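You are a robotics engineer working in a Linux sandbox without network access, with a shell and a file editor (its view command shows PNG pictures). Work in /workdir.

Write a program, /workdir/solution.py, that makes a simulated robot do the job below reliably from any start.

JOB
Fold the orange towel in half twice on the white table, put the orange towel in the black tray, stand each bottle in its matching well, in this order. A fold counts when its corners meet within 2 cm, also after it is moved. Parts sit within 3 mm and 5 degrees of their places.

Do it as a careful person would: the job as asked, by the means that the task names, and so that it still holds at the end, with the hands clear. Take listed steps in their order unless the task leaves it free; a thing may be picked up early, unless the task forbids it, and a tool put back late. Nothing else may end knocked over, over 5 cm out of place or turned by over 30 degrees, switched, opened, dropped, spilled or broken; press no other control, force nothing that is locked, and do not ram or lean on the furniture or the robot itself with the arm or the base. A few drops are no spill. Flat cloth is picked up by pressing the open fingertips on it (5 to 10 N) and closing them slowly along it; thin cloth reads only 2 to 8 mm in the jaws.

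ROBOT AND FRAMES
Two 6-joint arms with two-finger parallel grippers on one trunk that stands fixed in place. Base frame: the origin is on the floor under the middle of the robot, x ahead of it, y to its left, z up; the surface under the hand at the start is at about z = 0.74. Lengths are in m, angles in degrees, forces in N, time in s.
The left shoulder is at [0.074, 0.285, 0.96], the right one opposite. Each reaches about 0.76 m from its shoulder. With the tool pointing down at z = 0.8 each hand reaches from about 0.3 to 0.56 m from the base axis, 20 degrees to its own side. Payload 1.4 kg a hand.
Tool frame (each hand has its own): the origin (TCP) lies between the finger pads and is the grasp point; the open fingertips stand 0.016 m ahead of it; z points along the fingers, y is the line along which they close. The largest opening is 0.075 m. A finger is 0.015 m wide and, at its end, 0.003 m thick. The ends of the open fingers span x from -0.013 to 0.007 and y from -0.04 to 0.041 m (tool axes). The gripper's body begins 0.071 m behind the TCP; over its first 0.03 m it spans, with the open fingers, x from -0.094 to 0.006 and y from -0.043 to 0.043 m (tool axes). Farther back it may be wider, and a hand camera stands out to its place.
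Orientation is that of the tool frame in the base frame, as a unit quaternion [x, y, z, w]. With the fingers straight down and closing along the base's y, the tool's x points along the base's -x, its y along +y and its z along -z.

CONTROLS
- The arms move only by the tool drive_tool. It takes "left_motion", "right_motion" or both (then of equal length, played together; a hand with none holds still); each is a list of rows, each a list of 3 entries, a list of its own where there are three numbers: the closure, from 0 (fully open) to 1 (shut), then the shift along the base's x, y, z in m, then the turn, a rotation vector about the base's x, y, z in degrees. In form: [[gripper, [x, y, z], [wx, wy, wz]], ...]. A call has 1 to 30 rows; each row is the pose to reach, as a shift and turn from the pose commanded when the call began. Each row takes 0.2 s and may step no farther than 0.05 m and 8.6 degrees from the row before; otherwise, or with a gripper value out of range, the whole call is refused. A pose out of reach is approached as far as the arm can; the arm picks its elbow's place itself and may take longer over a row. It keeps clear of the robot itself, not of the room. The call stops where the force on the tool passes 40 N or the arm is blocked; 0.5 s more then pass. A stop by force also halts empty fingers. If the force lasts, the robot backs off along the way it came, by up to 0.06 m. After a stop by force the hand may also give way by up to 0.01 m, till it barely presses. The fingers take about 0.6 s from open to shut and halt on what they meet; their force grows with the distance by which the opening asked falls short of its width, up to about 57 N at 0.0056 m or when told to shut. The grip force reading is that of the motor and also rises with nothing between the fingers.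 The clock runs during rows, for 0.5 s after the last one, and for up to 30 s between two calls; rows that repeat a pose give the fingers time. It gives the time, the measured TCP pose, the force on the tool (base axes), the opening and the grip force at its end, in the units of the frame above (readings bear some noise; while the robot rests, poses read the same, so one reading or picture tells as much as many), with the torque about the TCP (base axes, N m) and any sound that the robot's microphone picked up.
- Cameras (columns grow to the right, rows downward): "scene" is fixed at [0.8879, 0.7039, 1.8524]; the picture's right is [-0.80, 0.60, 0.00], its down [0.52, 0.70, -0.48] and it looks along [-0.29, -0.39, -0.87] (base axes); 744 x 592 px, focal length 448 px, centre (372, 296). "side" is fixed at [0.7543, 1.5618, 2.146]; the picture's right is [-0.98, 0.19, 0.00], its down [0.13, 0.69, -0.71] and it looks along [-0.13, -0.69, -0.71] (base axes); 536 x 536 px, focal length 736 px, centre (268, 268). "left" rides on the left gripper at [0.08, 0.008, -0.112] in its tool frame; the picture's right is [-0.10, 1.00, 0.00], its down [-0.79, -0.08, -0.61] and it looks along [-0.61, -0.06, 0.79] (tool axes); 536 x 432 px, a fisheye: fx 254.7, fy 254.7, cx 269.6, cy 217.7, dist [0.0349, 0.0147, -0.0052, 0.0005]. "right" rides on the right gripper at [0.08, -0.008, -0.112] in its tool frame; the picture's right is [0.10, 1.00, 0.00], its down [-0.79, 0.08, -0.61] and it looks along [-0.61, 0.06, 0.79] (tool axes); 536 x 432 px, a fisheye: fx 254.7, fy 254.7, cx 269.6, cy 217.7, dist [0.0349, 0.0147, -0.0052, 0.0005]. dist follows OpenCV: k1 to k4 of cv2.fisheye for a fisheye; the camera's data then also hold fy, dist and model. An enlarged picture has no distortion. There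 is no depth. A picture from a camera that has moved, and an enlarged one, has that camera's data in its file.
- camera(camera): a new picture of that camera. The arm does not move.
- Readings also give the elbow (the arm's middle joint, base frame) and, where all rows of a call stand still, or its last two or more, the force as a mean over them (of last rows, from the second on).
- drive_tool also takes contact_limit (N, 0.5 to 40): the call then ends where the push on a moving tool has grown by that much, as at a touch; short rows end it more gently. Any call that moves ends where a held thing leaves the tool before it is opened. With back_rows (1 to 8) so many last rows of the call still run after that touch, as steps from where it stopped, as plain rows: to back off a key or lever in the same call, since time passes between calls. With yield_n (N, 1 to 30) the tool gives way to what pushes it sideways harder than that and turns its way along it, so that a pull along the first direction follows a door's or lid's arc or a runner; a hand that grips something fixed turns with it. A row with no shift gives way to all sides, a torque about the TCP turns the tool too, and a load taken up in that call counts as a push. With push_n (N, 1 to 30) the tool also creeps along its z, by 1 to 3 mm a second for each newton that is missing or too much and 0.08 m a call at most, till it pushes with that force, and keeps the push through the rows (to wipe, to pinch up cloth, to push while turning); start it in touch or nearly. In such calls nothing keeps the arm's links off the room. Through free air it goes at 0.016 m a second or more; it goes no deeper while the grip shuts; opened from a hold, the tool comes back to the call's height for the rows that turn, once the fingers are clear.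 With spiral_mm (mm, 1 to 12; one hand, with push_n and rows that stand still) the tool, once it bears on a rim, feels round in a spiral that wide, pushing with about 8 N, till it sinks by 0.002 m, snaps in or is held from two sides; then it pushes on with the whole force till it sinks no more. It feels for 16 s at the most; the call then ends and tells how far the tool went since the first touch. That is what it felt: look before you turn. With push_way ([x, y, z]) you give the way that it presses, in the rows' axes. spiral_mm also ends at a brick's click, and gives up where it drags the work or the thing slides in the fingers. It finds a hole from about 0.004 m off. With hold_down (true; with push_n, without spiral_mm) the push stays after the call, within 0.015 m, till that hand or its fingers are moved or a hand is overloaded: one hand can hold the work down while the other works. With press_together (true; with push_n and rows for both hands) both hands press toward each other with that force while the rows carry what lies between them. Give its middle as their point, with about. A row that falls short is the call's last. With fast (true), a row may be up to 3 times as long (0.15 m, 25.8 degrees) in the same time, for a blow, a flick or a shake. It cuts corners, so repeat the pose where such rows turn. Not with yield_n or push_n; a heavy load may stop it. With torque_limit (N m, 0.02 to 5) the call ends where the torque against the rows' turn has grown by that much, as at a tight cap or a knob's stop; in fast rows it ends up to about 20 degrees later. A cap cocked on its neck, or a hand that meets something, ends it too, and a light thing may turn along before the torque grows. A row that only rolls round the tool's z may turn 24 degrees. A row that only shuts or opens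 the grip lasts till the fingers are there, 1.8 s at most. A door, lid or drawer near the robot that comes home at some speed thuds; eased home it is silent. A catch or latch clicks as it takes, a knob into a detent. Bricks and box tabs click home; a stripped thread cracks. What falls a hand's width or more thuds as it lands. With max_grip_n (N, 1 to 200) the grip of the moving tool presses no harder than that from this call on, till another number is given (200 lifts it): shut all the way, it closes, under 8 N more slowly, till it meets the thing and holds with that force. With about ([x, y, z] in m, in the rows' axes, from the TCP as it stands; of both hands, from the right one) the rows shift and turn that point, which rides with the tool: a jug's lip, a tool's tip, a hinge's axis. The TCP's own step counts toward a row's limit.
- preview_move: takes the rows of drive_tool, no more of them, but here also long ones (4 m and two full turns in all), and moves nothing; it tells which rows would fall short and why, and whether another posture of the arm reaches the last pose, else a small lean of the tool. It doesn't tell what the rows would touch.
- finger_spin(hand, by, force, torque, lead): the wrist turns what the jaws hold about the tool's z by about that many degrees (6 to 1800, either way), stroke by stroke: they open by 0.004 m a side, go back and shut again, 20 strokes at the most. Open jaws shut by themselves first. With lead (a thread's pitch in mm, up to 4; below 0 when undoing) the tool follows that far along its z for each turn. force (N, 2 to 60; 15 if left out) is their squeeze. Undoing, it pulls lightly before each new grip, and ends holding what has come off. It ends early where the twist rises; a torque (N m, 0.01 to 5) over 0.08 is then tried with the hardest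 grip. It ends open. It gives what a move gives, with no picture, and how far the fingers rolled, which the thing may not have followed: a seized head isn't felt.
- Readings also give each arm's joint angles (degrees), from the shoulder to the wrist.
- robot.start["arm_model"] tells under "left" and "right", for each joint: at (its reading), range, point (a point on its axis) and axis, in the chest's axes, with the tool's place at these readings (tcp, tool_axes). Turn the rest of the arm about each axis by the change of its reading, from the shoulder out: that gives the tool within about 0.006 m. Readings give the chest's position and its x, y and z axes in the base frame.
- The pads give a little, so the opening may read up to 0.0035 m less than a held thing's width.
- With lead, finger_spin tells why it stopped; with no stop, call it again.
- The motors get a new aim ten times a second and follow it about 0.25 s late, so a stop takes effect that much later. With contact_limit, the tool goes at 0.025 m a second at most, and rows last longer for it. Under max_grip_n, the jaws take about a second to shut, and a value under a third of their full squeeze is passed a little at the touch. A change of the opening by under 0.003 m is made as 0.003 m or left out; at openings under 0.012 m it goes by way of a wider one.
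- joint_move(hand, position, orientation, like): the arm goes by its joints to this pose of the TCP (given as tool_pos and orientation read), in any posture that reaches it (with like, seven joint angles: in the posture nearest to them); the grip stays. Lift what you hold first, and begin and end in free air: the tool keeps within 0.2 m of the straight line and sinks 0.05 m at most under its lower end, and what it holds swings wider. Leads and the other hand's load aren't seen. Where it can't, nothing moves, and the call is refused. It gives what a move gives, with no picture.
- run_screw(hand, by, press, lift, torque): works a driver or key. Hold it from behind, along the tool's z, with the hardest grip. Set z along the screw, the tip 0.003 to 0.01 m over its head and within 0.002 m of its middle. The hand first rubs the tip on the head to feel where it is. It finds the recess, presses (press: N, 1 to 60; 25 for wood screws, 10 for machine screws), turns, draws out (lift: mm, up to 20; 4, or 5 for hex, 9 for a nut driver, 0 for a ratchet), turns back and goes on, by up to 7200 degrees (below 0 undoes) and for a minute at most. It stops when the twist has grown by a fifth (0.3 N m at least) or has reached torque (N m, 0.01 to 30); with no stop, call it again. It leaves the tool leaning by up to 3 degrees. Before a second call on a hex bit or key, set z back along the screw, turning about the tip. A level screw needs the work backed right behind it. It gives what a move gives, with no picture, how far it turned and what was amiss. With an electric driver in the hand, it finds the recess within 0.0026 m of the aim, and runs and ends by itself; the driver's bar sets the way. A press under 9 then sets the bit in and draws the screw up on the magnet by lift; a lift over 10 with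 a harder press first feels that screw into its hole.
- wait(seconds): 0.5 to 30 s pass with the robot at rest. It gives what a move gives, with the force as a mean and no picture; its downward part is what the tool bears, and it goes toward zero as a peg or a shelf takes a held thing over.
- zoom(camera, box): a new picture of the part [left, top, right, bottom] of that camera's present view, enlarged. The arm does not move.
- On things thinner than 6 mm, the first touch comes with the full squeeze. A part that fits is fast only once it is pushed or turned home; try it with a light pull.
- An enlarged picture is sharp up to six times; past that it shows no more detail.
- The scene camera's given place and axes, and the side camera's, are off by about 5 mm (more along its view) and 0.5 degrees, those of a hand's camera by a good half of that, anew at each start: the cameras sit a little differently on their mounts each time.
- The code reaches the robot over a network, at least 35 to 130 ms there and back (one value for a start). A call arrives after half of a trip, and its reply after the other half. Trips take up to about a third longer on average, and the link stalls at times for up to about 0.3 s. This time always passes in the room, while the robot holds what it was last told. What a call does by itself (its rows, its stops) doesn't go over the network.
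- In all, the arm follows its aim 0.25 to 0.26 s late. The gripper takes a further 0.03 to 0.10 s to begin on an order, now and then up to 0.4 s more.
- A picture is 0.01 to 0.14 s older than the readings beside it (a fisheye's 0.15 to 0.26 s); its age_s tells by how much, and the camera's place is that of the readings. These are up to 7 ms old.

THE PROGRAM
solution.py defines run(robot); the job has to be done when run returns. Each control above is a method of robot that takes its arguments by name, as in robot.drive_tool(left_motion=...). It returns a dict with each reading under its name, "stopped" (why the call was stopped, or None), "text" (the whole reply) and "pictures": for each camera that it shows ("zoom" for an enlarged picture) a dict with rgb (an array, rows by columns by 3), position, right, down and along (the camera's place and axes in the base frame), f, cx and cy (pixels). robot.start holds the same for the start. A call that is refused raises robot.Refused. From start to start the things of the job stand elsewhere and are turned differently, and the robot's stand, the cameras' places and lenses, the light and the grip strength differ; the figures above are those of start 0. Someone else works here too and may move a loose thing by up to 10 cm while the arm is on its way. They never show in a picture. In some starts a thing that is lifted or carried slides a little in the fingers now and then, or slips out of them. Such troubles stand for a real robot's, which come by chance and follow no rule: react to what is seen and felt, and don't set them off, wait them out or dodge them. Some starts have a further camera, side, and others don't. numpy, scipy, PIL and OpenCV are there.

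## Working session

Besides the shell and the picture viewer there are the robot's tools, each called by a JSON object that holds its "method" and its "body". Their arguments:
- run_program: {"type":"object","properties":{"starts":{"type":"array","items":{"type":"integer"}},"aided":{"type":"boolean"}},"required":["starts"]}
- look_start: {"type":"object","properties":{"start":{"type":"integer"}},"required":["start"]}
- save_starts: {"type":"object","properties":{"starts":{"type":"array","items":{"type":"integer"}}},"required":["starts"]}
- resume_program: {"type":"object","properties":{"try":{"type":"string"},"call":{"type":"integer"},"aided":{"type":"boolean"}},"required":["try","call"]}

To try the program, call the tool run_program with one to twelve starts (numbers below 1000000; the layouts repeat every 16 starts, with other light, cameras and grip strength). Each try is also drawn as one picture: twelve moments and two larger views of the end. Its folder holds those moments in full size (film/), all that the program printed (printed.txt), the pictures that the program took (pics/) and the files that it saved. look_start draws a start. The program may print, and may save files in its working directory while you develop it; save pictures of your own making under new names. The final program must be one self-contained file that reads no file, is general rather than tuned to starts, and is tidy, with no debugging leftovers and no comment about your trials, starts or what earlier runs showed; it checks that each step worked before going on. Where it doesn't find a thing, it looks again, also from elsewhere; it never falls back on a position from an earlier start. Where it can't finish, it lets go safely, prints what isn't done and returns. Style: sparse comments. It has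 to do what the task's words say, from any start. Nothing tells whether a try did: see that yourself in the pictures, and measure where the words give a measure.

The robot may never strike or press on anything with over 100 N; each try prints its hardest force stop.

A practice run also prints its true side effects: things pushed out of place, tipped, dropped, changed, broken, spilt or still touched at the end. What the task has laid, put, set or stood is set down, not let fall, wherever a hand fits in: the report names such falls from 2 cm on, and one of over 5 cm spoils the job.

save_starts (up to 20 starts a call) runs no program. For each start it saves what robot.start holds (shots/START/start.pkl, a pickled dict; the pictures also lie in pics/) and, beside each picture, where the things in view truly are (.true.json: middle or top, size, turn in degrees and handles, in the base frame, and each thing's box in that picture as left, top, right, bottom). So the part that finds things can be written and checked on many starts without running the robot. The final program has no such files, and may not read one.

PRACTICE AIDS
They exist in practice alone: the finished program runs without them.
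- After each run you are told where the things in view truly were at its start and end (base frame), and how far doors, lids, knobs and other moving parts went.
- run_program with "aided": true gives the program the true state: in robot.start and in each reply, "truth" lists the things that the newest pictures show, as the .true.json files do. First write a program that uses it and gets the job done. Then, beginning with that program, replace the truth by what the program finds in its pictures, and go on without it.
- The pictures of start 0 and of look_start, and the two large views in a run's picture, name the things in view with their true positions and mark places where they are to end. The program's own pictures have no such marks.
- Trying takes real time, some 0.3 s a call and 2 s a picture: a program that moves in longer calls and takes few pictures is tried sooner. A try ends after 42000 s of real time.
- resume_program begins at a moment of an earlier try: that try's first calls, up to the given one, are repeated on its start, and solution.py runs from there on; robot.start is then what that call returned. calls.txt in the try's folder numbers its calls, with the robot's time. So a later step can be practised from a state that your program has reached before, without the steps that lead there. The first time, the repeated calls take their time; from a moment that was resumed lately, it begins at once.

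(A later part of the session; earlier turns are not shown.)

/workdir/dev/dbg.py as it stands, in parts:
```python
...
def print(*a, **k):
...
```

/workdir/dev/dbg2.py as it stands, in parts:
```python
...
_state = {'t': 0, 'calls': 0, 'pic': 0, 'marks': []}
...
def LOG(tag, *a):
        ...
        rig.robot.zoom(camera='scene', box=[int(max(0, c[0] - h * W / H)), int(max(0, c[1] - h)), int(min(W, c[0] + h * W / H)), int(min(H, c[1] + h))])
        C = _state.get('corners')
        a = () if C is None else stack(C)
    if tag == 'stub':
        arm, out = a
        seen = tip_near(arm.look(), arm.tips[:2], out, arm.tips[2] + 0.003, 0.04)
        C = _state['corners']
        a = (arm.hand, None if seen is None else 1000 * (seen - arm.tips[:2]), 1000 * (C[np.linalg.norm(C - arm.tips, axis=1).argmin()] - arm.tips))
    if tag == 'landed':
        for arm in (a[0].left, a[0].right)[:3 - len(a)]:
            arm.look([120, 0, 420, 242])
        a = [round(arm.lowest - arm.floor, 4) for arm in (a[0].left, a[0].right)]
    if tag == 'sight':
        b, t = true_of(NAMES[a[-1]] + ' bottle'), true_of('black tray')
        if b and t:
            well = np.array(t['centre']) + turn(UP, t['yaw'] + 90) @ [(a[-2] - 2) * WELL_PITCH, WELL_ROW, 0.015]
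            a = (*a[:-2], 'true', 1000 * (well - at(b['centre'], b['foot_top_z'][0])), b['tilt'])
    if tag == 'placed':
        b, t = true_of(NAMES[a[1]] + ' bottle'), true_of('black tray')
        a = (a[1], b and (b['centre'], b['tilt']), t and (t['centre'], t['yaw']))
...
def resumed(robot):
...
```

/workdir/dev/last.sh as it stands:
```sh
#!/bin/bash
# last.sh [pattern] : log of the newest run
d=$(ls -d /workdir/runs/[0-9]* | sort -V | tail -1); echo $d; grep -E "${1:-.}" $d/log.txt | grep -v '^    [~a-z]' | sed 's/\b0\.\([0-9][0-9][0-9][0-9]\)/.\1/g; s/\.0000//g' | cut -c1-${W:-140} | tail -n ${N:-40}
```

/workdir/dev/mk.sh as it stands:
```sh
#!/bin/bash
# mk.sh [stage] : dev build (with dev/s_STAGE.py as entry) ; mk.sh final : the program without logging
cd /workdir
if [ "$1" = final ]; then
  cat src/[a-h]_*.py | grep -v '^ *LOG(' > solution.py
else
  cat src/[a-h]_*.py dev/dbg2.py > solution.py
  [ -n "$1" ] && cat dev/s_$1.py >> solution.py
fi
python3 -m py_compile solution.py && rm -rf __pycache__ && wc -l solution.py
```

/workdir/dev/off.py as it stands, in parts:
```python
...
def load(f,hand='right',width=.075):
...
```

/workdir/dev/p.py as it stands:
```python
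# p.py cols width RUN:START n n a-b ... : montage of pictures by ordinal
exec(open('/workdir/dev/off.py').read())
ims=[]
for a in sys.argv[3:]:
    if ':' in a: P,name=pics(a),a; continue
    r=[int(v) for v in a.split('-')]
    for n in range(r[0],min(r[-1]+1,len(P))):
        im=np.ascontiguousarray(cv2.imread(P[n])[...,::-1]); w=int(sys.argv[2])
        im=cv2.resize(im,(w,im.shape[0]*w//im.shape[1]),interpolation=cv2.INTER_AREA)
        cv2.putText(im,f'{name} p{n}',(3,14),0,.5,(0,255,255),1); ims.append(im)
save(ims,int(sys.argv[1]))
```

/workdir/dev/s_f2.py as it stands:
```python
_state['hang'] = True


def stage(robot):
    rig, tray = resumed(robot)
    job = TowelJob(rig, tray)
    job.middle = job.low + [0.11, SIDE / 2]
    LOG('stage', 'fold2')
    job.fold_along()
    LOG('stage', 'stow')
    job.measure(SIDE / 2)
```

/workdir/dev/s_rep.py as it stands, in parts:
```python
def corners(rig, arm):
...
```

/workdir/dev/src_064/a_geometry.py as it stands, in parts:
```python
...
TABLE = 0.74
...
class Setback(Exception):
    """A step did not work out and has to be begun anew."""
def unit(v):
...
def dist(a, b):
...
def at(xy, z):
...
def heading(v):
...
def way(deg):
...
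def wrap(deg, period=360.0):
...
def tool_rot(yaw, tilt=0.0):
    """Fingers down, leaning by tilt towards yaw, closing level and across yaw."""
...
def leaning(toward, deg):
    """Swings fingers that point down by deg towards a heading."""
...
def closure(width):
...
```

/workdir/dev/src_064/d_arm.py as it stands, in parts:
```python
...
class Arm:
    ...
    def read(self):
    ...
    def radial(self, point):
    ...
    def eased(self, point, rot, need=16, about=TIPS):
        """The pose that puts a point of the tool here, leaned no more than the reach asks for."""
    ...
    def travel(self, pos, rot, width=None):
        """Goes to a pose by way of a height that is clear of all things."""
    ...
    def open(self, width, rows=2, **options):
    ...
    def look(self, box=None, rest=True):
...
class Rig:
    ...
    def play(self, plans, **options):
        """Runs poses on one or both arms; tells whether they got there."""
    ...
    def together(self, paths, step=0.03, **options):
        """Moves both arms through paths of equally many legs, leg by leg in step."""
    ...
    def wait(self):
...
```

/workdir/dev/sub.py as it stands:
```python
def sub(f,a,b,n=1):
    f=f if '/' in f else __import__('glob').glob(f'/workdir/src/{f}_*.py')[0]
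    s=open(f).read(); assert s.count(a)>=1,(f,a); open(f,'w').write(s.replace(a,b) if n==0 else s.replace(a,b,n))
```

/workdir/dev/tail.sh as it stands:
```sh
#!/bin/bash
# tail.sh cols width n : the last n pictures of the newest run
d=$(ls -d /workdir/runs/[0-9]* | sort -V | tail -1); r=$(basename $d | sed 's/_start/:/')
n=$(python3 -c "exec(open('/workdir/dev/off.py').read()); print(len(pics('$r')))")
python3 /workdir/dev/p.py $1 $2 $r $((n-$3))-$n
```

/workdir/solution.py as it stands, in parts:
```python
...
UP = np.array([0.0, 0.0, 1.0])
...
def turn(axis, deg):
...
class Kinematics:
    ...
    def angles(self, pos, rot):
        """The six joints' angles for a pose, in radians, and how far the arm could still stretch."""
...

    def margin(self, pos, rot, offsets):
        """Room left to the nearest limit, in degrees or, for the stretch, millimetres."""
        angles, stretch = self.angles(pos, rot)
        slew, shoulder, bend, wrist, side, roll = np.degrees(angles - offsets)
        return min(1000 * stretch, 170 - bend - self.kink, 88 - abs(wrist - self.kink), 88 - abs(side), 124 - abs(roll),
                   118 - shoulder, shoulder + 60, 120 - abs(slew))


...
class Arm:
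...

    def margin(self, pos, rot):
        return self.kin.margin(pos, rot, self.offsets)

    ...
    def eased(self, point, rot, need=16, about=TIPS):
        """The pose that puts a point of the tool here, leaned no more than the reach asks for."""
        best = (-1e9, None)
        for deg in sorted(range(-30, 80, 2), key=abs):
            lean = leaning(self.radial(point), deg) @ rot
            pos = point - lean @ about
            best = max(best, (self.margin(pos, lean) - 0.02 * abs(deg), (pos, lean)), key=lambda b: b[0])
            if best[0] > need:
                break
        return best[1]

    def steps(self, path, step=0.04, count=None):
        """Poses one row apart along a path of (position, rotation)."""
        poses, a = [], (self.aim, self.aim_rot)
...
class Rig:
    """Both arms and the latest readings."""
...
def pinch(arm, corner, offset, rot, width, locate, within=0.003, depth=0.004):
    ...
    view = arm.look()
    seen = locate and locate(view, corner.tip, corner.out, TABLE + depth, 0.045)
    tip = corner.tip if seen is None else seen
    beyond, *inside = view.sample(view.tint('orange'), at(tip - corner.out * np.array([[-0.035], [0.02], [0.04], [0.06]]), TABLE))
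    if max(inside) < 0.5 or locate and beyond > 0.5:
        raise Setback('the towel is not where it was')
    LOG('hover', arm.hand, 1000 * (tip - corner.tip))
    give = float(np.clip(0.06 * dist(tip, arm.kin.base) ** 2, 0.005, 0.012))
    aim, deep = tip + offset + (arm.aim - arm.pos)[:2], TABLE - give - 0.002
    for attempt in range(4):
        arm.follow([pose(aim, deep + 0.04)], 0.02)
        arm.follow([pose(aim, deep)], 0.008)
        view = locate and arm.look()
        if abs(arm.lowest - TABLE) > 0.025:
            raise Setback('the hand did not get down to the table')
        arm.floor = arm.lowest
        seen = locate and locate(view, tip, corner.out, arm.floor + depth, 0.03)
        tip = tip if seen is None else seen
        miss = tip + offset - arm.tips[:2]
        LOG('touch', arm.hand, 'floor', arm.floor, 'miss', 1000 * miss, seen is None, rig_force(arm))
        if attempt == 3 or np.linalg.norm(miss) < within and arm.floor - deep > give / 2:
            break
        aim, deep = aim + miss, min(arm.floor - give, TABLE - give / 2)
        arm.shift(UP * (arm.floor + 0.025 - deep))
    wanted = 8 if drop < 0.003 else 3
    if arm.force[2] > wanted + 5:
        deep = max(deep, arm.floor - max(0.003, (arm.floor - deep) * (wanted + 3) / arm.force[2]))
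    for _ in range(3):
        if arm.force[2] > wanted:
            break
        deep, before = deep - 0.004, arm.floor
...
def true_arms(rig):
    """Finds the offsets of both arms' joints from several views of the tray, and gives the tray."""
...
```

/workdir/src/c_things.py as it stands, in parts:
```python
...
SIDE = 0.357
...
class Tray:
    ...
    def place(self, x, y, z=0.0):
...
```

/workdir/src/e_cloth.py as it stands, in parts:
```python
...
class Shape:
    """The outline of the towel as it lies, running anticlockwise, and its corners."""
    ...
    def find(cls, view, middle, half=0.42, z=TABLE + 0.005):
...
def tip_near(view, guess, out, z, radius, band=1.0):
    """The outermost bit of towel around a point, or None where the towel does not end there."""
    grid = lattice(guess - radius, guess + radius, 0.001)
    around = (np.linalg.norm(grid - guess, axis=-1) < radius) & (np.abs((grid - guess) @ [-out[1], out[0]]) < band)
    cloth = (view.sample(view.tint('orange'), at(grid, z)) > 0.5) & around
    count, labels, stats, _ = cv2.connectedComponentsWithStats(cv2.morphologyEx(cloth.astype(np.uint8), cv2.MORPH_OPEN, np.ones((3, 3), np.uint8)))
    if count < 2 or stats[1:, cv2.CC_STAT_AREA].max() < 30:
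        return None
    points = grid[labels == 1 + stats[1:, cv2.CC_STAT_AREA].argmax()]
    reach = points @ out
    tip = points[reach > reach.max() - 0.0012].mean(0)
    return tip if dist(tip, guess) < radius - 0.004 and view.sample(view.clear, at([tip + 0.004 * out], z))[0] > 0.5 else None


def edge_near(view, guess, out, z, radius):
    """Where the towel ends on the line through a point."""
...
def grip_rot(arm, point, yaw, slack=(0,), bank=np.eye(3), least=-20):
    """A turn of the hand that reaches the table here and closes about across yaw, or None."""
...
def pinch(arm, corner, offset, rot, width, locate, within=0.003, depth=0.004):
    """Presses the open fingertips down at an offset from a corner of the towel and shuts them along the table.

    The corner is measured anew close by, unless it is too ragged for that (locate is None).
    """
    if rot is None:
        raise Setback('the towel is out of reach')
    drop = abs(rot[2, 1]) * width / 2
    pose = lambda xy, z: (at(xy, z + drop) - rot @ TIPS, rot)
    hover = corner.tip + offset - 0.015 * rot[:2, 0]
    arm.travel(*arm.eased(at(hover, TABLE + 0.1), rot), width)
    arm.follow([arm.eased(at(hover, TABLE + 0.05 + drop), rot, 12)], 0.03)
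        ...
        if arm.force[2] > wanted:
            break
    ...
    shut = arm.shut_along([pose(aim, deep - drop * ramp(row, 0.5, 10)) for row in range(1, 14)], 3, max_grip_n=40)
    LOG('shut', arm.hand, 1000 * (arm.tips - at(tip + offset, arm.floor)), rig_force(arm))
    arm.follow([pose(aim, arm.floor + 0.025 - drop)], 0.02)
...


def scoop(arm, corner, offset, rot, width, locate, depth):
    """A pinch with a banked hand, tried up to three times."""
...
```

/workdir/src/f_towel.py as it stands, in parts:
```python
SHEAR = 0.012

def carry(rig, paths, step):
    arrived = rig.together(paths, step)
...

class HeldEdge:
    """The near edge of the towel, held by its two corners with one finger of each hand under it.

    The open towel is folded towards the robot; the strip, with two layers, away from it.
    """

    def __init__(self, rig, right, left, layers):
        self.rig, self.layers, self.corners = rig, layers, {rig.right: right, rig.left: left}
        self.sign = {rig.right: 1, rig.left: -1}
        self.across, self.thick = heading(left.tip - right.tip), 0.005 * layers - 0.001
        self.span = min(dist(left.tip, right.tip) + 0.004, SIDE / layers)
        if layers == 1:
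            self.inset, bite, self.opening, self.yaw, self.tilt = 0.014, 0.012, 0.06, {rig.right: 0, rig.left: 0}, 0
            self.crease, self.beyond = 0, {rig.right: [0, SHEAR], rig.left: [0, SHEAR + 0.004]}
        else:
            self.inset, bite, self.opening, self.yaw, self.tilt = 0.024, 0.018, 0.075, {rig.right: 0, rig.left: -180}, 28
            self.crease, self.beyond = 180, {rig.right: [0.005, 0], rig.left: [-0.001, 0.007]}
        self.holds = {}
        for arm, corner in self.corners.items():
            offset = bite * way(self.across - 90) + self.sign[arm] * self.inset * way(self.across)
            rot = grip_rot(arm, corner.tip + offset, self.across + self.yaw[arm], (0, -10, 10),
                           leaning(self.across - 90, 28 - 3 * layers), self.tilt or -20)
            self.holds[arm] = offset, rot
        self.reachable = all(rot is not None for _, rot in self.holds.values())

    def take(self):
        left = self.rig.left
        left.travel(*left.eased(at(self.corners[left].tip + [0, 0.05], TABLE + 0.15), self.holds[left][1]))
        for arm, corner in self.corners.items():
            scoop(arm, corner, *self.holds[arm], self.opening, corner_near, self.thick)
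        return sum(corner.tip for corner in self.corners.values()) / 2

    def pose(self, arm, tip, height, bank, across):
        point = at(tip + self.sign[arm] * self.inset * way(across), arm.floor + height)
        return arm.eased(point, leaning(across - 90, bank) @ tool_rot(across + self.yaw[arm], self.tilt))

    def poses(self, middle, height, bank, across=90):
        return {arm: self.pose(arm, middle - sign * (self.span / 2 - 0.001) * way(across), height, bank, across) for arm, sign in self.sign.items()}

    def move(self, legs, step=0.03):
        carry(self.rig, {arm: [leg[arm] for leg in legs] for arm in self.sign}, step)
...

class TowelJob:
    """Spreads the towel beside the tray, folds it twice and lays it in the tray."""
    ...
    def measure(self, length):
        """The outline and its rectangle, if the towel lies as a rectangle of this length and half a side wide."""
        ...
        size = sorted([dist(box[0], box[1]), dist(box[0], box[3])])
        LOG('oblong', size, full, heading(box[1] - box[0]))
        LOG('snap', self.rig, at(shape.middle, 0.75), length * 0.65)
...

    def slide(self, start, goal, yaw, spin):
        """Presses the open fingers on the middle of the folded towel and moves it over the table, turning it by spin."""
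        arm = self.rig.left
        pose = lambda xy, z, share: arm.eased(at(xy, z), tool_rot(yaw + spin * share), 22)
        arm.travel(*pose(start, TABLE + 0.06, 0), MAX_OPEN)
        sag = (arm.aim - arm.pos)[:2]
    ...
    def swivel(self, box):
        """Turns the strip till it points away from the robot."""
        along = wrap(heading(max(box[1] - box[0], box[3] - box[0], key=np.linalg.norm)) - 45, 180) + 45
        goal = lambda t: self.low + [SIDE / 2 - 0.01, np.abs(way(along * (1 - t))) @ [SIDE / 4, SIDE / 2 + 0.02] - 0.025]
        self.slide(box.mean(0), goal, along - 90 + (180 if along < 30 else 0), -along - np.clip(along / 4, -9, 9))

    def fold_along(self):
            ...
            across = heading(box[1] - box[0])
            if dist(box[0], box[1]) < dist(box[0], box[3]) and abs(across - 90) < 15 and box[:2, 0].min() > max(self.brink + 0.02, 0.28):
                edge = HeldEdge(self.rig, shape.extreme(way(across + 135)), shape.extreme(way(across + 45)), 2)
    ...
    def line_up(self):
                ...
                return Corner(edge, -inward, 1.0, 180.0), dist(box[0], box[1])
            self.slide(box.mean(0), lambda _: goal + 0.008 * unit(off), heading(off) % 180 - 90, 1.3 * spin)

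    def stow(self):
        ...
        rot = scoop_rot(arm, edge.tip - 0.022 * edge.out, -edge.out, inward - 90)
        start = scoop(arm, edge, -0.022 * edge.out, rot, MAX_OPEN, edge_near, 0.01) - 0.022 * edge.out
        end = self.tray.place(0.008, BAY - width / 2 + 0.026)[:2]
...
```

View /tmp/m.png

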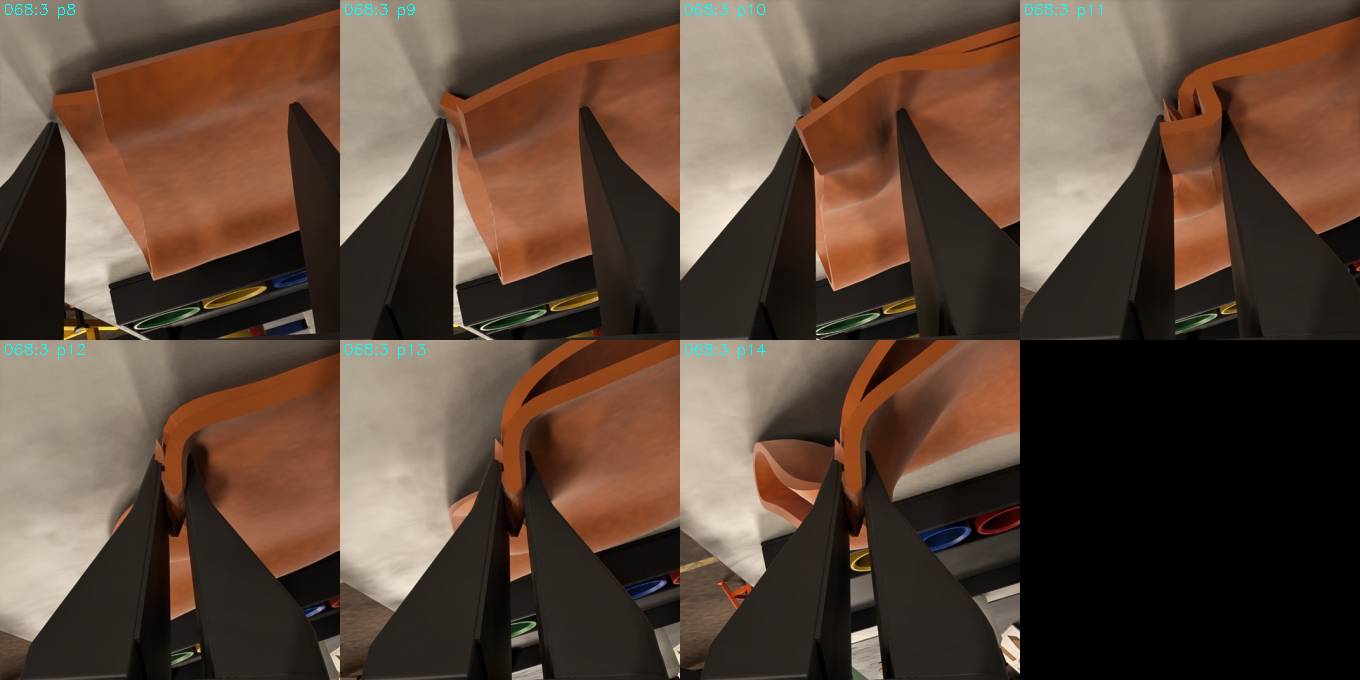

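```bash
cd /workdir && python3 - <<'E'
exec(open('dev/sub.py').read())
s = open('src/f_towel.py').read()
i, j = s.index("class HeldEdge:"), s.index("class TowelJob:")
s = s[:i] + '''class HeldEdge:
    """The near edge of the towel, held by its two corners.

    The open towel is taken by its very edge and folded towards the robot. The two layers of the strip are
    pinched up together into a hem, which uses up some of their length, and folded away from the robot.
    """

    def __init__(self, rig, right, left, layers):
        self.rig, self.layers, self.corners = rig, layers, {rig.right: right, rig.left: left}
        self.sign = {rig.right: 1, rig.left: -1}
        self.across, self.thick = heading(left.tip - right.tip), 0.005 * layers - 0.001
        self.span = SIDE / layers
        if layers == 1:
            insets, yaws, aims = (0.015, 0.023), (0, 0), ([0, SHEAR + 0.003], [0, SHEAR])
            bite, bank, self.opening, self.tilt, self.crease, self.arc = 0.012, 25, 0.06, 0, 0, 1.0
        else:
            insets, yaws, aims = (0.022, 0.03), (0, -180), ([0.005, 0], [0, 0])
            bite, bank, self.opening, self.tilt, self.crease, self.arc = 0.027, 12, 0.072, 28, 180, 0.76
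        self.inset, self.yaw, self.beyond = (dict(zip(self.corners, values)) for values in (insets, yaws, aims))
        self.holds = {}
        for arm, corner in self.corners.items():
            offset = bite * way(self.across - 90) + self.sign[arm] * self.inset[arm] * way(self.across)
            rot = grip_rot(arm, corner.tip + offset, self.across + self.yaw[arm], (0, -10, 10), leaning(self.across - 90, bank), self.tilt or -20)
            self.holds[arm] = offset, rot
        self.reachable = all(rot is not None for _, rot in self.holds.values())

    def take(self):
        """Grips both corners, notes how far in from the sides the fingers have shut, and gives the edge's middle."""
        left, tips = self.rig.left, []
        left.travel(*left.eased(at(self.corners[left].tip + [0, 0.05], TABLE + 0.15), self.holds[left][1]))
        for arm, corner in self.corners.items():
            tip, grip = scoop(arm, corner, *self.holds[arm], self.opening, corner_near, 0.004)
            self.inset[arm] = (grip - tip) @ way(self.across) * self.sign[arm] - 0.002
            tips.append(tip)
        LOG('insets', list(self.inset.values()), dist(*tips))
        return sum(tips) / 2

    def pose(self, arm, tip, height, bank, across):
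        point = at(tip + self.sign[arm] * self.inset[arm] * way(across), arm.floor + height)
        return arm.eased(point, leaning(across - 90, bank) @ tool_rot(across + self.yaw[arm], self.tilt))

    def poses(self, middle, height, bank, across=90):
        return {arm: self.pose(arm, middle - sign * (self.span / 2 - 0.003) * way(across), height, bank, across) for arm, sign in self.sign.items()}

    def move(self, legs, step=0.03):
        carry(self.rig, {arm: [leg[arm] for leg in legs] for arm in self.sign}, step)

    def sweep(self, origin, *legs):
        self.move([self.poses(origin + [x, self.span / 2], height, bank) for x, height, bank in legs])

    def lower_corners(self, low):
        """The free corners as each hand sees its own, and the heading of their edge; None if they lie badly."""
        lower = {}
        for arm, sign in self.sign.items():
            guess, out = low + [0, self.span * (1 - sign) / 2], unit(-way(self.crease) - sign * way(90))
            shape = Shape.find(arm.look(), guess, 0.15, arm.floor + self.thick)
            good = [c.tip for c in (shape.corners if shape else []) if c.clean > 0.4 / self.layers and c.out @ out > 0.9 and dist(c.tip, guess) < 0.07]
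            LOG('lower', arm.hand, guess, shape and [(c.tip, c.clean) for c in shape.corners if dist(c.tip, guess) < 0.07])
            if not good:
                return None
            lower[arm] = max(good, key=lambda tip: tip @ out)
        edge = lower[self.rig.left] - lower[self.rig.right]
        LOG('edge', np.linalg.norm(edge), heading(edge))
        return (lower, heading(edge)) if abs(np.linalg.norm(edge) - self.span) < 0.02 and abs(heading(edge) - 90) < 9 * self.layers else None

    def land(self, lower, across):
        """Sets the held corners down on the free ones, along a path that brings the fold no farther than its place."""
        sag, inward = {arm: np.zeros(3) for arm in lower}, way(across - 90 + self.crease)

        def over(short, height):
            short, height = SIDE / 2 - self.arc * (SIDE / 2 - short), self.arc * height + 1.5 * self.thick
            return {arm: self.pose(arm, tip + short * inward + self.beyond[arm] @ way([across - 90, across]) + sag[arm][:2],
                                   height + sag[arm][2], 30 * way(self.crease)[0], across) for arm, tip in lower.items()}

        for legs in ([(0.085, 0.104)], [(0.064, 0.099), (0.043, 0.069), (0.03, 0.044)]):
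            self.move([over(*leg) for leg in legs], 0.015)
            sag = {arm: arm.aim - arm.pos for arm in lower}
        for arm, sign in self.sign.items():
            seen = tip_near(arm.look(), lower[arm], unit(-inward - sign * way(across)), arm.floor + self.thick, 0.02)
            LOG('lower', arm.hand, None if seen is None else 1000 * (seen - lower[arm]), 1000 * (arm.aim - arm.pos))
            lower[arm] = lower[arm] if seen is None else seen
        self.move([over(0.019, 0.024), over(0.011, 0.012)], 0.01)
        LOG('tips', [(1000 * (arm.tips - at(tip, arm.floor))) for arm, tip in lower.items()])
        LOG('snap', self.rig, at(sum(lower.values()) / 2 + 0.08 * inward, 0.77), 0.05 + self.span / 2)
        hem = 1 - self.arc
        for arm in lower:
            arm.grip = closure(0.018 + 0.12 * hem)
        self.rig.play({arm: [pose] * 4 for arm, pose in over(0.011, 0.012 + 0.06 * hem).items()}, max_grip_n=200)
        LOG('landed', self.rig)
        away = over(-0.008 - 0.04 * hem, 0.024 + 0.1 * hem), over(-0.012 - 0.1 * hem, 0.054 + 0.15 * hem), over(0.0, 0.14 + 0.15 * hem)
        self.rig.together({arm: [leg[arm] for leg in away] for arm in lower}, 0.02)
        LOG('snap', self.rig, at(sum(lower.values()) / 2 + 0.08 * inward, 0.77), 0.05 + self.span / 2)

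    def fold_back(self, low):
        """Hangs the towel, brushes the table with its free edge so that this trails, lays half of it down and folds back."""
        self.move([self.poses(self.take() + [0.07, 0], 0.16, 15, self.across)])
        back = max(-0.07, 0.25 - low[0])
        for _ in range(3):
            self.sweep(low, (0.05, 0.28, 10), (back, 0.375, 10))
            self.rig.wait()
            self.sweep(low, (back + 0.03, 0.345, 10), (0.06, 0.337, 10), (0.095, 0.3, 10), (0.135, 0.25, 10), (0.18, 0.18, 10), (0.125, 0.12, 22))
            LOG('snap', self.rig, at(low + [0.08, 0.18], 0.79), 0.22)
            lower = self.lower_corners(low)
            if lower:
                return self.land(*lower)
        raise Setback('the towel did not lie down straight')

    def fold_ahead(self, end):
        """Draws the far half of the strip along the table till it ends here, and folds the near half onto it."""
        self.move([self.poses(self.take() + [0.03, 0], 0.06, 12, self.across)])
        self.sweep(end, (-0.15, 0.13, 10), (-0.165, 0.2, 5))
        LOG('snap', self.rig, at(end + [-0.08, 0.09], 0.85), 0.18)
        self.sweep(end, (-0.175, 0.146, 0), (-0.138, 0.1, -15))
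        lower = self.lower_corners(end)
        if not lower:
            raise Setback('the strip did not lie straight')
        self.land(*lower)


''' + s[j:]
open('src/f_towel.py', 'w').write(s)
sub('e', '''    LOG('shut', arm.hand,''', '''    grip = arm.tips[:2]
    LOG('shut', arm.hand,''')
sub('e', "    return tip\n\n\ndef scoop", "    return tip, grip\n\n\ndef scoop")
sub('e', "    The corner is measured anew close by,", "    Gives the corner and where the fingers met. The corner is measured anew close by,")
sub('f', "edge_near, 0.01) - 0.022 * edge.out", "edge_near, 0.01)[1]")
sub('f', "along - 90 + (180 if along < 30 else 0), -along - np.clip(along / 4, -9, 9))", "-along - np.clip(along / 4, -9, 9))")
sub('f', "heading(off) % 180 - 90, 1.3 * spin)", "1.3 * spin)")
sub('f', '''    def slide(self, start, goal, yaw, spin):''', '''    def slide(self, start, goal, spin):''')
sub('f', '''        pose = lambda xy, z, share: arm.eased(at(xy, z), tool_rot(yaw + spin * share), 22)
''', '''        yaw = min(self.along + np.array([-270, -90, 90]), key=lambda a: max(abs(a - arm.radial(start)), abs(a + spin - arm.radial(goal(1)))))
        pose = lambda xy, z, share: arm.eased(at(xy, z), tool_rot(yaw + spin * share), 22)
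''')
sub('f', "        along = wrap(heading(max(box[1] - box[0], box[3] - box[0], key=np.linalg.norm)) - 45, 180) + 45\n", "        along = self.along\n")
sub('f', "        LOG('oblong',", "        self.along = wrap(heading(max(box[1] - box[0], box[3] - box[0], key=np.linalg.norm)) - 45, 180) + 45\n        LOG('oblong',")
open('dev/s_f2.py', 'w').write('''

def stage(robot):
    rig, tray = resumed(robot)
    job = TowelJob(rig, tray)
    job.middle = job.low + [SIDE / 2 - 0.03, SIDE / 3]
    LOG('stage', 'fold_along')
    job.fold_along()
    LOG('stage', 'stow')
    job.measure(SIDE / 2)
''')
s = open('dev/dbg2.py').read()
s = s.replace("arm.look([120, 0, 420, 242])", "arm.look([150, 110, 390, 303])").replace("    if tag == 'landed':\n", "    if tag == 'landed':\n        if not _state.get('close'):\n            return\n")
open('dev/dbg2.py', 'w').write(s)
E
echo "_state['close'] = True" >> dev/s_f2.py; dev/mk.sh f2; grep -n "def travel" -A18 src/d_arm.py | head -3; grep -E 'call .*joint 6' runs/066_start*/log.txt | sed 's/.*start\([0-9]*\).log.txt:\(\[[^]]*\]\).*/\1\2/' | tr '\n' ' ' | cut -c1-600
```

```text
1903 solution.py
160:    def travel(self, pos, rot, width=None):
161-        """Goes to a pose by way of a height that is clear of all things."""
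162-        if width is not None:
0[177 p43] 0[777 p155] 13[299 p63] 13[300 p63] 13[301 p63] 13[310 p66] 13[311 p66] 13[312 p66] 13[321 p69] 13[322 p69] 13[323 p69] 13[340 p72] 13[341 p72] 13[342 p72] 13[351 p75] 13[352 p75] 13[353 p75] 13[362 p78] 13[363 p78] 13[364 p78] 13[373 p81] 13[374 p81] 13[375 p81] 13[392 p84] 13[393 p84] 13[394 p84] 13[403 p87] 13[404 p87] 13[405 p87] 13[414 p90] 13[415 p90] 13[416 p90] 13[425 p93] 13[426 p93] 13[427 p93] 13[444 p96] 13[445 p96] 13[446 p96] 13[455 p99] 13[456 p99] 13[457 p99] 13[466 p102] 13[467 p102] 13[468 p102] 13[477 p105] 13[478 p105] 13[479 p105] 13[496 p108] 13[497 p108] 13[49
```

{"method": "resume_program", "body": {"try": "066_start3", "call": 208, "aided": true}}

```text
start 3: the program ran to its end; ended at 404 s after 75 calls; force stops 0; side effects: none; picture: runs/069_start3/film.png
truly, at the start (base frame, m): orange towel middle [0.486, 0.254, 0.76], its own corners [[0.396, 0.308, 0.743], [0.38, 0.19, 0.743], [0.67, 0.215, 0.745], [0.472, 0.356, 0.745]], 33% lying open; white table top [0.6, 0.065, 0.74], turned -90.0 degrees; black tray top [0.42, -0.158, 0.744], turned -90.0 degrees; glaze bottle middle [0.506, -0.456, 0.795], turned -60.0 degrees; polish bottle middle [0.4, -0.483, 0.795], turned 138.0 degrees; sealant bottle middle [0.682, -0.286, 0.79], turned 160.0 degrees; compound bottle middle [0.368, -0.352, 0.79], turned 158.0 degrees; wax bottle middle [0.59, -0.333, 0.785], turned 37.0 degrees; black tray middle [0.42, -0.125, 0.755], turned -90.0 degrees; timing belt middle [0.48, -0.785, 0.751], turned 0.0 degrees; brown kit box lid flap middle [0.435, -0.891, 0.741], turned to 0.0 degrees (shut 90.0, open 0.0)
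truly, at the end (base frame, m): orange towel middle [0.355, 0.175, 0.751], its own corners [[0.438, 0.266, 0.749], [0.433, 0.268, 0.763], [0.427, 0.254, 0.77], [0.428, 0.271, 0.744]], 27% lying open; white table top [0.6, 0.065, 0.74], turned -90.0 degrees; black tray top [0.42, -0.158, 0.744], turned -90.0 degrees; glaze bottle middle [0.506, -0.456, 0.795], turned -60.0 degrees; polish bottle middle [0.4, -0.483, 0.795], turned 138.0 degrees; sealant bottle middle [0.682, -0.286, 0.79], turned 160.0 degrees; compound bottle middle [0.368, -0.352, 0.79], turned 158.0 degrees; wax bottle middle [0.59, -0.333, 0.785], turned 37.0 degrees; black tray middle [0.42, -0.125, 0.755], turned -90.0 degrees
truly, parts that move: brown kit box lid flap turns from 90 (shut) to 0 (open) degrees: 0 at the start, 0 to 0 on the way, 0 at the end
```

```bash
cd /workdir && dev/last.sh 'insets|held|call|crash|Err|snap|tips|lower|edge|setb|obl'; dev/tail.sh 4 380 12
```

```text
/workdir/runs/069_start3
[6 p2] oblong (.1833 .3704) .9176 90
[7 p3] snap (667 257 744) (11 -6 5) (321 259 743) (14 12 5)
[23 p6] held right .0092
[43 p10] held left .0070
[43 p10] insets (.0311 .0303) .1644
[46 p11] snap (253 222 920) (7 14 21) (428 271 745) (10 -5 4)
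[49 p12] lower right [.4136 0.076 ] (([.4423 .1115] .4668))
[51 p13] lower left [.4136 .2545] (([.4153 .2806] .2884))
[51 p13] edge .1713 99.0799
[55 p14] lower right [ 1.1 -9.1] [ 1.8  1.  -0.2]
[57 p15] lower left [-1.7  6.5] [-1.7  1.1 -0.9]
[58 p15] tips ([-52.7  26.9  25.6] [-46.3 -39.   24.4])
[59 p16] snap ALL 83 (428 271 745) ((10 -5 4) (-69 -29 20) (-50 -16 23))
[66 p19] snap ALL 17 (428 271 744) ((10 -5 5) (5 -3 19) (-1 -17 26))
[73 p21] oblong (.1837 .1895) .9514 97.0434
[74 p22] snap ALL 17 (428 271 744) ((10 -5 5) (5 -3 19) (-1 -17 26))
```

View /tmp/m.png

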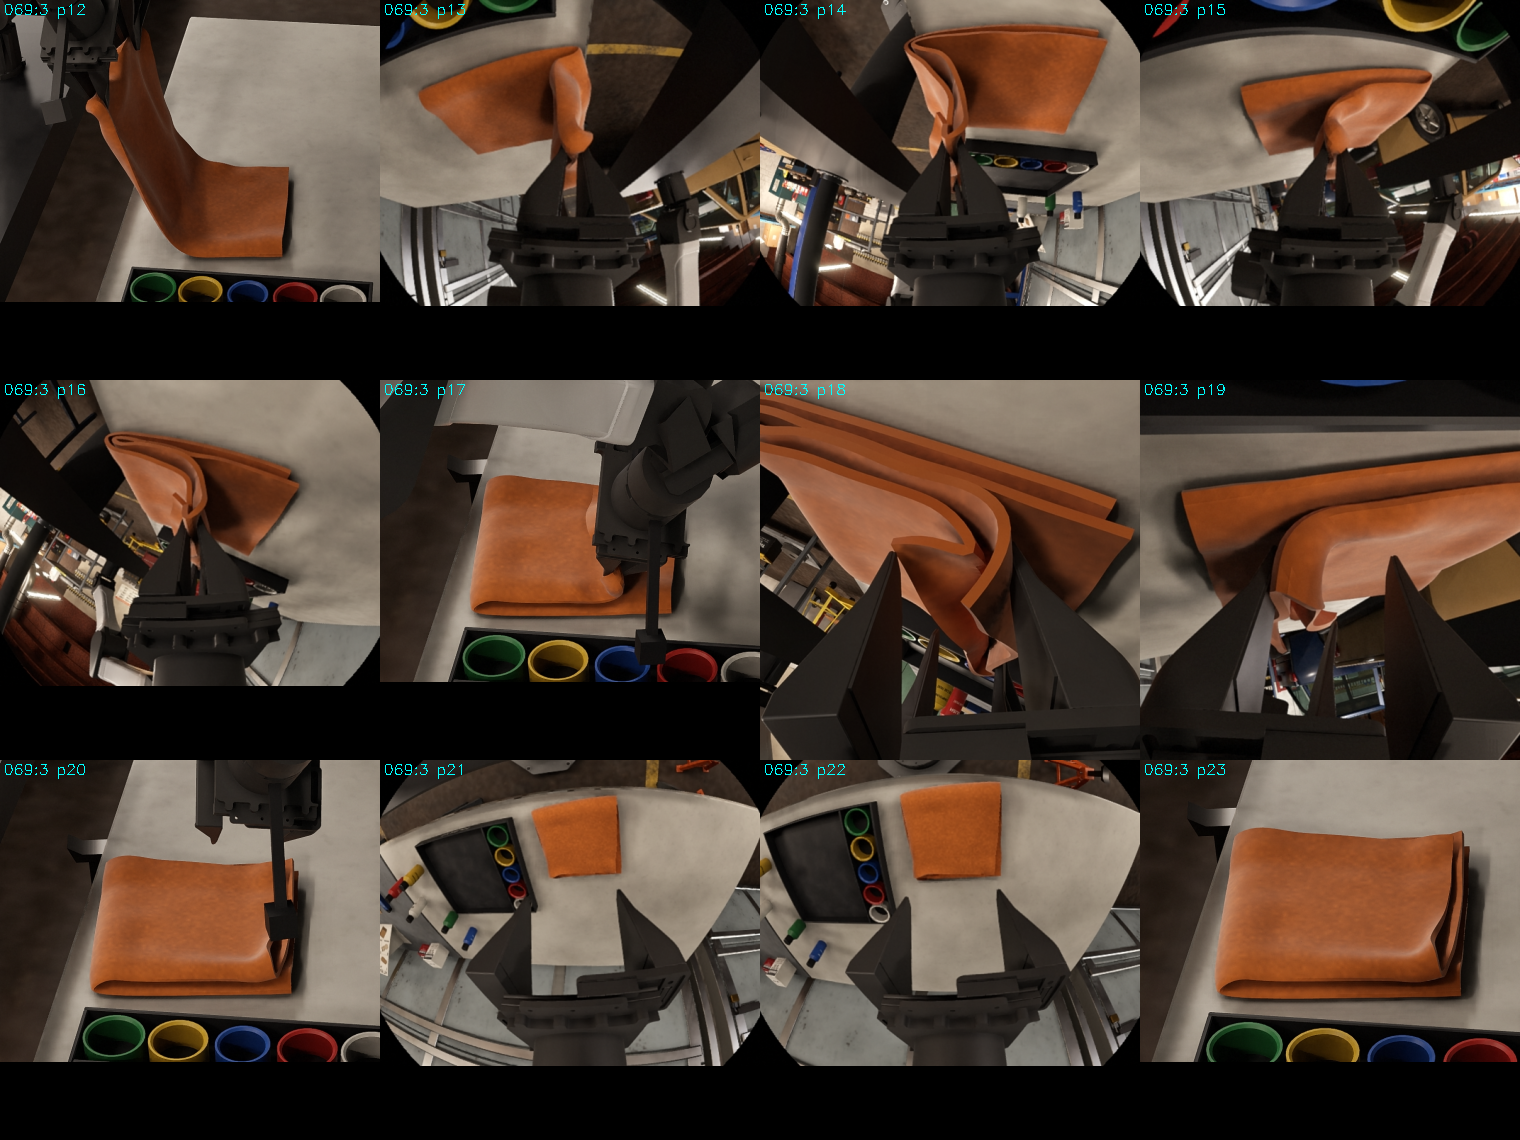

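```bash
cd /workdir && python3 - <<'E'
exec(open('dev/sub.py').read())
s = open('src/f_towel.py').read()
i, j = s.index("SHEAR ="), s.index("def carry(")
s = s[:i] + '''Hold = namedtuple('Hold', 'inset bite bank opening yaw tilt hem beyond')
HOLDS_BY_LAYERS = {1: (Hold(0.015, 0.012, 25, 0.06, 0, 0, 0.0, (0.005, 0.01)), Hold(0.023, 0.012, 25, 0.06, 0, 0, 0.0, (-0.002, 0.008))),
                   2: (Hold(0.02, 0.018, 22, 0.075, 0, 28, 0.0, (0.005, 0.0)), Hold(0.03, 0.027, 12, 0.072, -180, 28, 0.039, (0.0, 0.002)))}


''' + s[j:]
i, j = s.index("class HeldEdge:"), s.index("    def move(self")
s = s[:i] + '''class HeldEdge:
    """The near edge of the towel, held by its two corners.

    The open towel is taken by its very edge and folded towards the robot. The strip is folded away from the robot;
    its two loose layers are pinched up together into a hem, which uses up some of their length.
    """

    def __init__(self, rig, right, left, layers):
        self.rig, self.layers, self.corners = rig, layers, {rig.right: right, rig.left: left}
        self.sign, self.holds = {rig.right: 1, rig.left: -1}, dict(zip(self.corners, HOLDS_BY_LAYERS[layers]))
        self.across, self.thick = heading(left.tip - right.tip), 0.005 * layers - 0.001
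        self.span, self.crease, self.inset, self.grips = SIDE / layers, 180 * (layers - 1), {}, {}
        for arm, hold in self.holds.items():
            offset = hold.bite * way(self.across - 90) + self.sign[arm] * hold.inset * way(self.across)
            self.grips[arm] = offset, grip_rot(arm, self.corners[arm].tip + offset, self.across + hold.yaw, (0, -10, 10),
                                               leaning(self.across - 90, hold.bank), hold.tilt or -20)
        self.reachable = all(rot is not None for _, rot in self.grips.values())

    def take(self):
        """Grips both corners, notes how far in from the sides the fingers have shut, and gives the edge's middle."""
        left, tips = self.rig.left, []
        left.travel(*left.eased(at(self.corners[left].tip + [0.02, 0.02], TABLE + 0.15), self.grips[left][1]))
        for arm, corner in self.corners.items():
            tip, grip = scoop(arm, corner, *self.grips[arm], self.holds[arm].opening, corner_near, 0.004)
            self.inset[arm] = (grip - tip) @ way(self.across) * self.sign[arm] - 0.002
            tips.append(tip)
        LOG('insets', list(self.inset.values()), dist(*tips))
        return sum(tips) / 2

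    def pose(self, arm, lower, short, height, bank, across=90):
        """The pose that holds a corner so far short of its lower one, and so high."""
        hold, inward = self.holds[arm], way(across - 90 + self.crease)
        flap = at((short - SIDE / 2) * inward, height)
        point = at(lower + SIDE / 2 * inward + self.sign[arm] * self.inset[arm] * way(across), arm.floor) + flap - hold.hem * unit(flap)
        return arm.eased(point, leaning(across - 90, bank) @ tool_rot(across + hold.yaw, hold.tilt))

    def poses(self, middle, short, height, bank, across=90):
        return {arm: self.pose(arm, middle - sign * (self.span / 2 - 0.003) * way(across), short, height, bank, across)
                for arm, sign in self.sign.items()}

''' + s[j:]
open('src/f_towel.py', 'w').write(s)
sub('f', "self.move([self.poses(origin + [x, self.span / 2], height, bank) for x, height, bank in legs])", "self.move([self.poses(origin + [0, self.span / 2], *leg) for leg in legs])")
sub('f', '''            short, height = SIDE / 2 - self.arc * (SIDE / 2 - short), self.arc * height + 1.5 * self.thick
            return {arm: self.pose(arm, tip + short * inward + self.beyond[arm] @ way([across - 90, across]) + sag[arm][:2],
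                                   height + sag[arm][2], 30 * way(self.crease)[0], across) for arm, tip in lower.items()}
''', '''            return {arm: self.pose(arm, tip + self.holds[arm].beyond @ way([across - 90, across]) + sag[arm][:2], short,
                                   height + 1.5 * self.thick + sag[arm][2], 30 * way(self.crease)[0], across) for arm, tip in lower.items()}
''')
sub('f', '''        hem = 1 - self.arc
        for arm in lower:
            arm.grip = closure(0.018 + 0.12 * hem)
        self.rig.play({arm: [pose] * 4 for arm, pose in over(0.011, 0.012 + 0.06 * hem).items()}, max_grip_n=200)
        LOG('landed', self.rig)
        away = over(-0.008 - 0.04 * hem, 0.024 + 0.1 * hem), over(-0.012 - 0.1 * hem, 0.054 + 0.15 * hem), over(0.0, 0.14 + 0.15 * hem)
        self.rig.together({arm: [leg[arm] for leg in away] for arm in lower}, 0.02)
''', '''        for arm, hold in self.holds.items():
            arm.grip = closure(0.014 + self.thick + 0.65 * hold.hem)
        self.rig.play({arm: [(arm.aim + UP * 0.3 * hold.hem, arm.aim_rot)] * 4 for arm, hold in self.holds.items()}, max_grip_n=200)
        LOG('landed', self.rig)
        away = [(0.019, 0.012), (0.026, 0.042), (0.015, 0.125)]
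        self.rig.together({arm: [(arm.aim + at(-(out + 0.4 * hold.hem) * inward, rise), arm.aim_rot) for out, rise in away]
                           for arm, hold in self.holds.items()}, 0.02)
''')
sub('f', "self.poses(self.take() + [0.07, 0], 0.16, 15, self.across)", "self.poses(self.take(), 0.07, 0.16, 15, self.across)")
sub('f', '''        self.move([self.poses(self.take() + [0.03, 0], 0.06, 12, self.across)])
        self.sweep(end, (-0.15, 0.13, 10), (-0.165, 0.2, 5))
''', '''        self.move([self.poses(self.take() + SIDE * way(self.across - 90), SIDE - 0.015, 0.06, 15, self.across)])
        self.sweep(end, (0.15, 0.16, 12), (0.165, 0.24, 5))
''')
sub('f', "self.sweep(end, (-0.175, 0.146, 0), (-0.138, 0.1, -15))", "self.sweep(end, (0.175, 0.185, 0), (0.125, 0.128, -15))")
sub('f', "goal = lambda t: self.low + [SIDE / 2 - 0.01, np.abs(way(along * (1 - t))) @ [SIDE / 4, SIDE / 2 + 0.02] - 0.025]",
    "goal = lambda t: np.array([0.355 + SIDE / 2, self.low[1] - 0.025 + np.abs(way(along * (1 - t))) @ [SIDE / 4, SIDE / 2 + 0.02]])")
sub('f', "box[:2, 0].min() > max(self.brink + 0.02, 0.28)", "box[:2, 0].min() > 0.32")
sub('e', "arm.aim - arm.pos)[:2], TABLE - give - 0.002", "arm.aim - arm.pos)[:2], np.clip(arm.floor, TABLE - 0.003, TABLE + 0.003) - give - 0.001")
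sub('e', "min(arm.floor - give, TABLE - give / 2)", "min(arm.floor - give, TABLE)")
sub('d', '''        for deg in sorted(range(-30, 80, 2), key=abs):
            lean = leaning(self.radial(point), deg) @ rot
            pos = point - lean @ about
            best = max(best, (self.margin(pos, lean) - 0.02 * abs(deg), (pos, lean)), key=lambda b: b[0])
            if best[0] > need:
                break
        return best[1]
''', '''        for deg in sorted(range(-30, 80, 2), key=abs):
            lean = leaning(self.radial(point), deg) @ rot
            roll = math.degrees(self.kin.angles(point - lean @ about, lean)[0][5] - self.offsets[5])
            lean = lean @ turn(UP, np.clip(roll, -116, 116) - roll)
            pos = point - lean @ about
            best = max(best, (self.margin(pos, lean, 134) - 0.02 * abs(deg), (pos, lean)), key=lambda b: b[0])
            if best[0] > need:
                break
        return best[1]
''')
sub('d', '''    def margin(self, pos, rot):
        return self.kin.margin(pos, rot, self.offsets)''', '''    def margin(self, pos, rot, most_roll=124):
        return self.kin.margin(pos, rot, self.offsets, most_roll)''')
sub('d', "def margin(self, pos, rot, offsets):", "def margin(self, pos, rot, offsets, most_roll):")
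sub('d', "124 - abs(roll)", "most_roll - abs(roll)")
sub('d', "leaned no more than the reach asks for", "leaned and rolled no more than the reach asks for")
open('dev/s_tw.py', 'w').write('''

def stage(robot):
    rig, tray = resumed(robot) if robot.start['time'] > 0.1 else (None, None)
    if rig is None:
        rig = Rig(robot)
        tray = true_arms(rig)
    job = TowelJob(rig, tray)
    try:
        for step in (job.fold_across, job.fold_along, job.stow):
            LOG('stage', step.__name__)
            step()
    except Setback as setback:
        LOG('setback', setback)
''')
E
dev/mk.sh f2; python3 - <<'E'
import pickle,sys
src=open('/workdir/solution.py').read().split('import os, pickle, traceback')[0]
exec(src); LOG=lambda *a:None
class R: start=pickle.load(open('/workdir/shots/0/start.pkl','rb'))
rig=Rig(R); a=rig.left
for yaw in (-100,-120,-135,130):
    p,r=a.eased(np.array([.32,.32,.9]),leaning(0,12)@tool_rot(yaw,28)); print(yaw,np.degrees(a.kin.angles(p,r)[0]).round(),round(a.margin(p,r)))
E
```

```text
1902 solution.py
-100 [ 16.  -4. 110.  76.  28. 116.] 8
-120 [ 12.   3. 102.  83.  23. 114.] 10
-135 [  8.   5. 100.  85.  18. 112.] 12
130 [  -2.    3.  102.   83.  -21. -114.] 10
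```

{"method": "resume_program", "body": {"try": "066_start3", "call": 208, "aided": true}}

```text
start 3: the program ran to its end; ended at 385 s after 58 calls; force stops 0; side effects: pk towel is still touched; picture: runs/070_start3/film.png
truly, at the start (base frame, m): orange towel middle [0.486, 0.254, 0.76], its own corners [[0.396, 0.308, 0.743], [0.38, 0.19, 0.743], [0.67, 0.215, 0.745], [0.472, 0.356, 0.745]], 33% lying open; white table top [0.6, 0.065, 0.74], turned -90.0 degrees; black tray top [0.42, -0.158, 0.744], turned -90.0 degrees; glaze bottle middle [0.506, -0.456, 0.795], turned -60.0 degrees; polish bottle middle [0.4, -0.483, 0.795], turned 138.0 degrees; sealant bottle middle [0.682, -0.286, 0.79], turned 160.0 degrees; compound bottle middle [0.368, -0.352, 0.79], turned 158.0 degrees; wax bottle middle [0.59, -0.333, 0.785], turned 37.0 degrees; black tray middle [0.42, -0.125, 0.755], turned -90.0 degrees; timing belt middle [0.48, -0.785, 0.751], turned 0.0 degrees; brown kit box lid flap middle [0.435, -0.891, 0.741], turned to 0.0 degrees (shut 90.0, open 0.0)
truly, at the end (base frame, m): orange towel middle [0.308, 0.134, 0.772], its own corners [[0.432, 0.207, 0.749], [0.292, 0.227, 0.847], [0.29, 0.226, 0.836], [0.422, 0.213, 0.745]], 31% lying open; white table top [0.6, 0.065, 0.74], turned -90.0 degrees; black tray top [0.42, -0.158, 0.744], turned -90.0 degrees; glaze bottle middle [0.506, -0.456, 0.795], turned -60.0 degrees; polish bottle middle [0.4, -0.483, 0.795], turned 138.0 degrees; sealant bottle middle [0.682, -0.286, 0.79], turned 160.0 degrees; compound bottle middle [0.368, -0.352, 0.79], turned 158.0 degrees; wax bottle middle [0.59, -0.333, 0.785], turned 37.0 degrees; black tray middle [0.42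, -0.125, 0.755], turned -90.0 degrees
truly, parts that move: brown kit box lid flap turns from 90 (shut) to 0 (open) degrees: 0 at the start, 0 to 0 on the way, 0 at the end
```

```bash
cd /workdir && dev/last.sh 'insets|held|call|crash|Err|snap|tips|lower|edge|setb|obl|touch'; dev/tail.sh 4 340 8
```

```text
/workdir/runs/070_start3
[6 p2] oblong (.1842 .3721) .9086 89.3137
[7 p3] snap (667 257 744) (11 -6 5) (321 259 743) (14 12 5)
[17 p5] oblong (.1844 .3700) .9210 89.2981
[18 p6] snap (698 240 744) (11 -6 5) (353 243 743) (15 12 5)
[27 p8] touch right floor .7481 miss [ 0.3 -8. ] False (-4.1000 -5.2000 12.4000)
[32 p9] touch right floor .7481 miss [-1.0308  .7803] False (-2.1000 -1.3000 7.1000)
[34 p9] held right .0042
[42 p11] touch left floor .7437 miss [0.7 3.8] False (-4.1000 1.9000 13.7000)
[47 p12] touch left floor .7444 miss [-.6025  1.2538] False (-1.2000 .8000 8.1000)
[49 p12] held left .0112
[49 p12] insets (.0292 .0304) .1638
[52 p13] snap (422 213 745) (9 -6 4) (257 230 943) (-2 1 11)
[55 p14] lower right [.4136 0.076 ] (([.4296 .0586] 1))
[57 p15] lower left [.4136 .2545] (([.4124 .2234] ))
[57 p15] crash Traceback (most recent call last):
```

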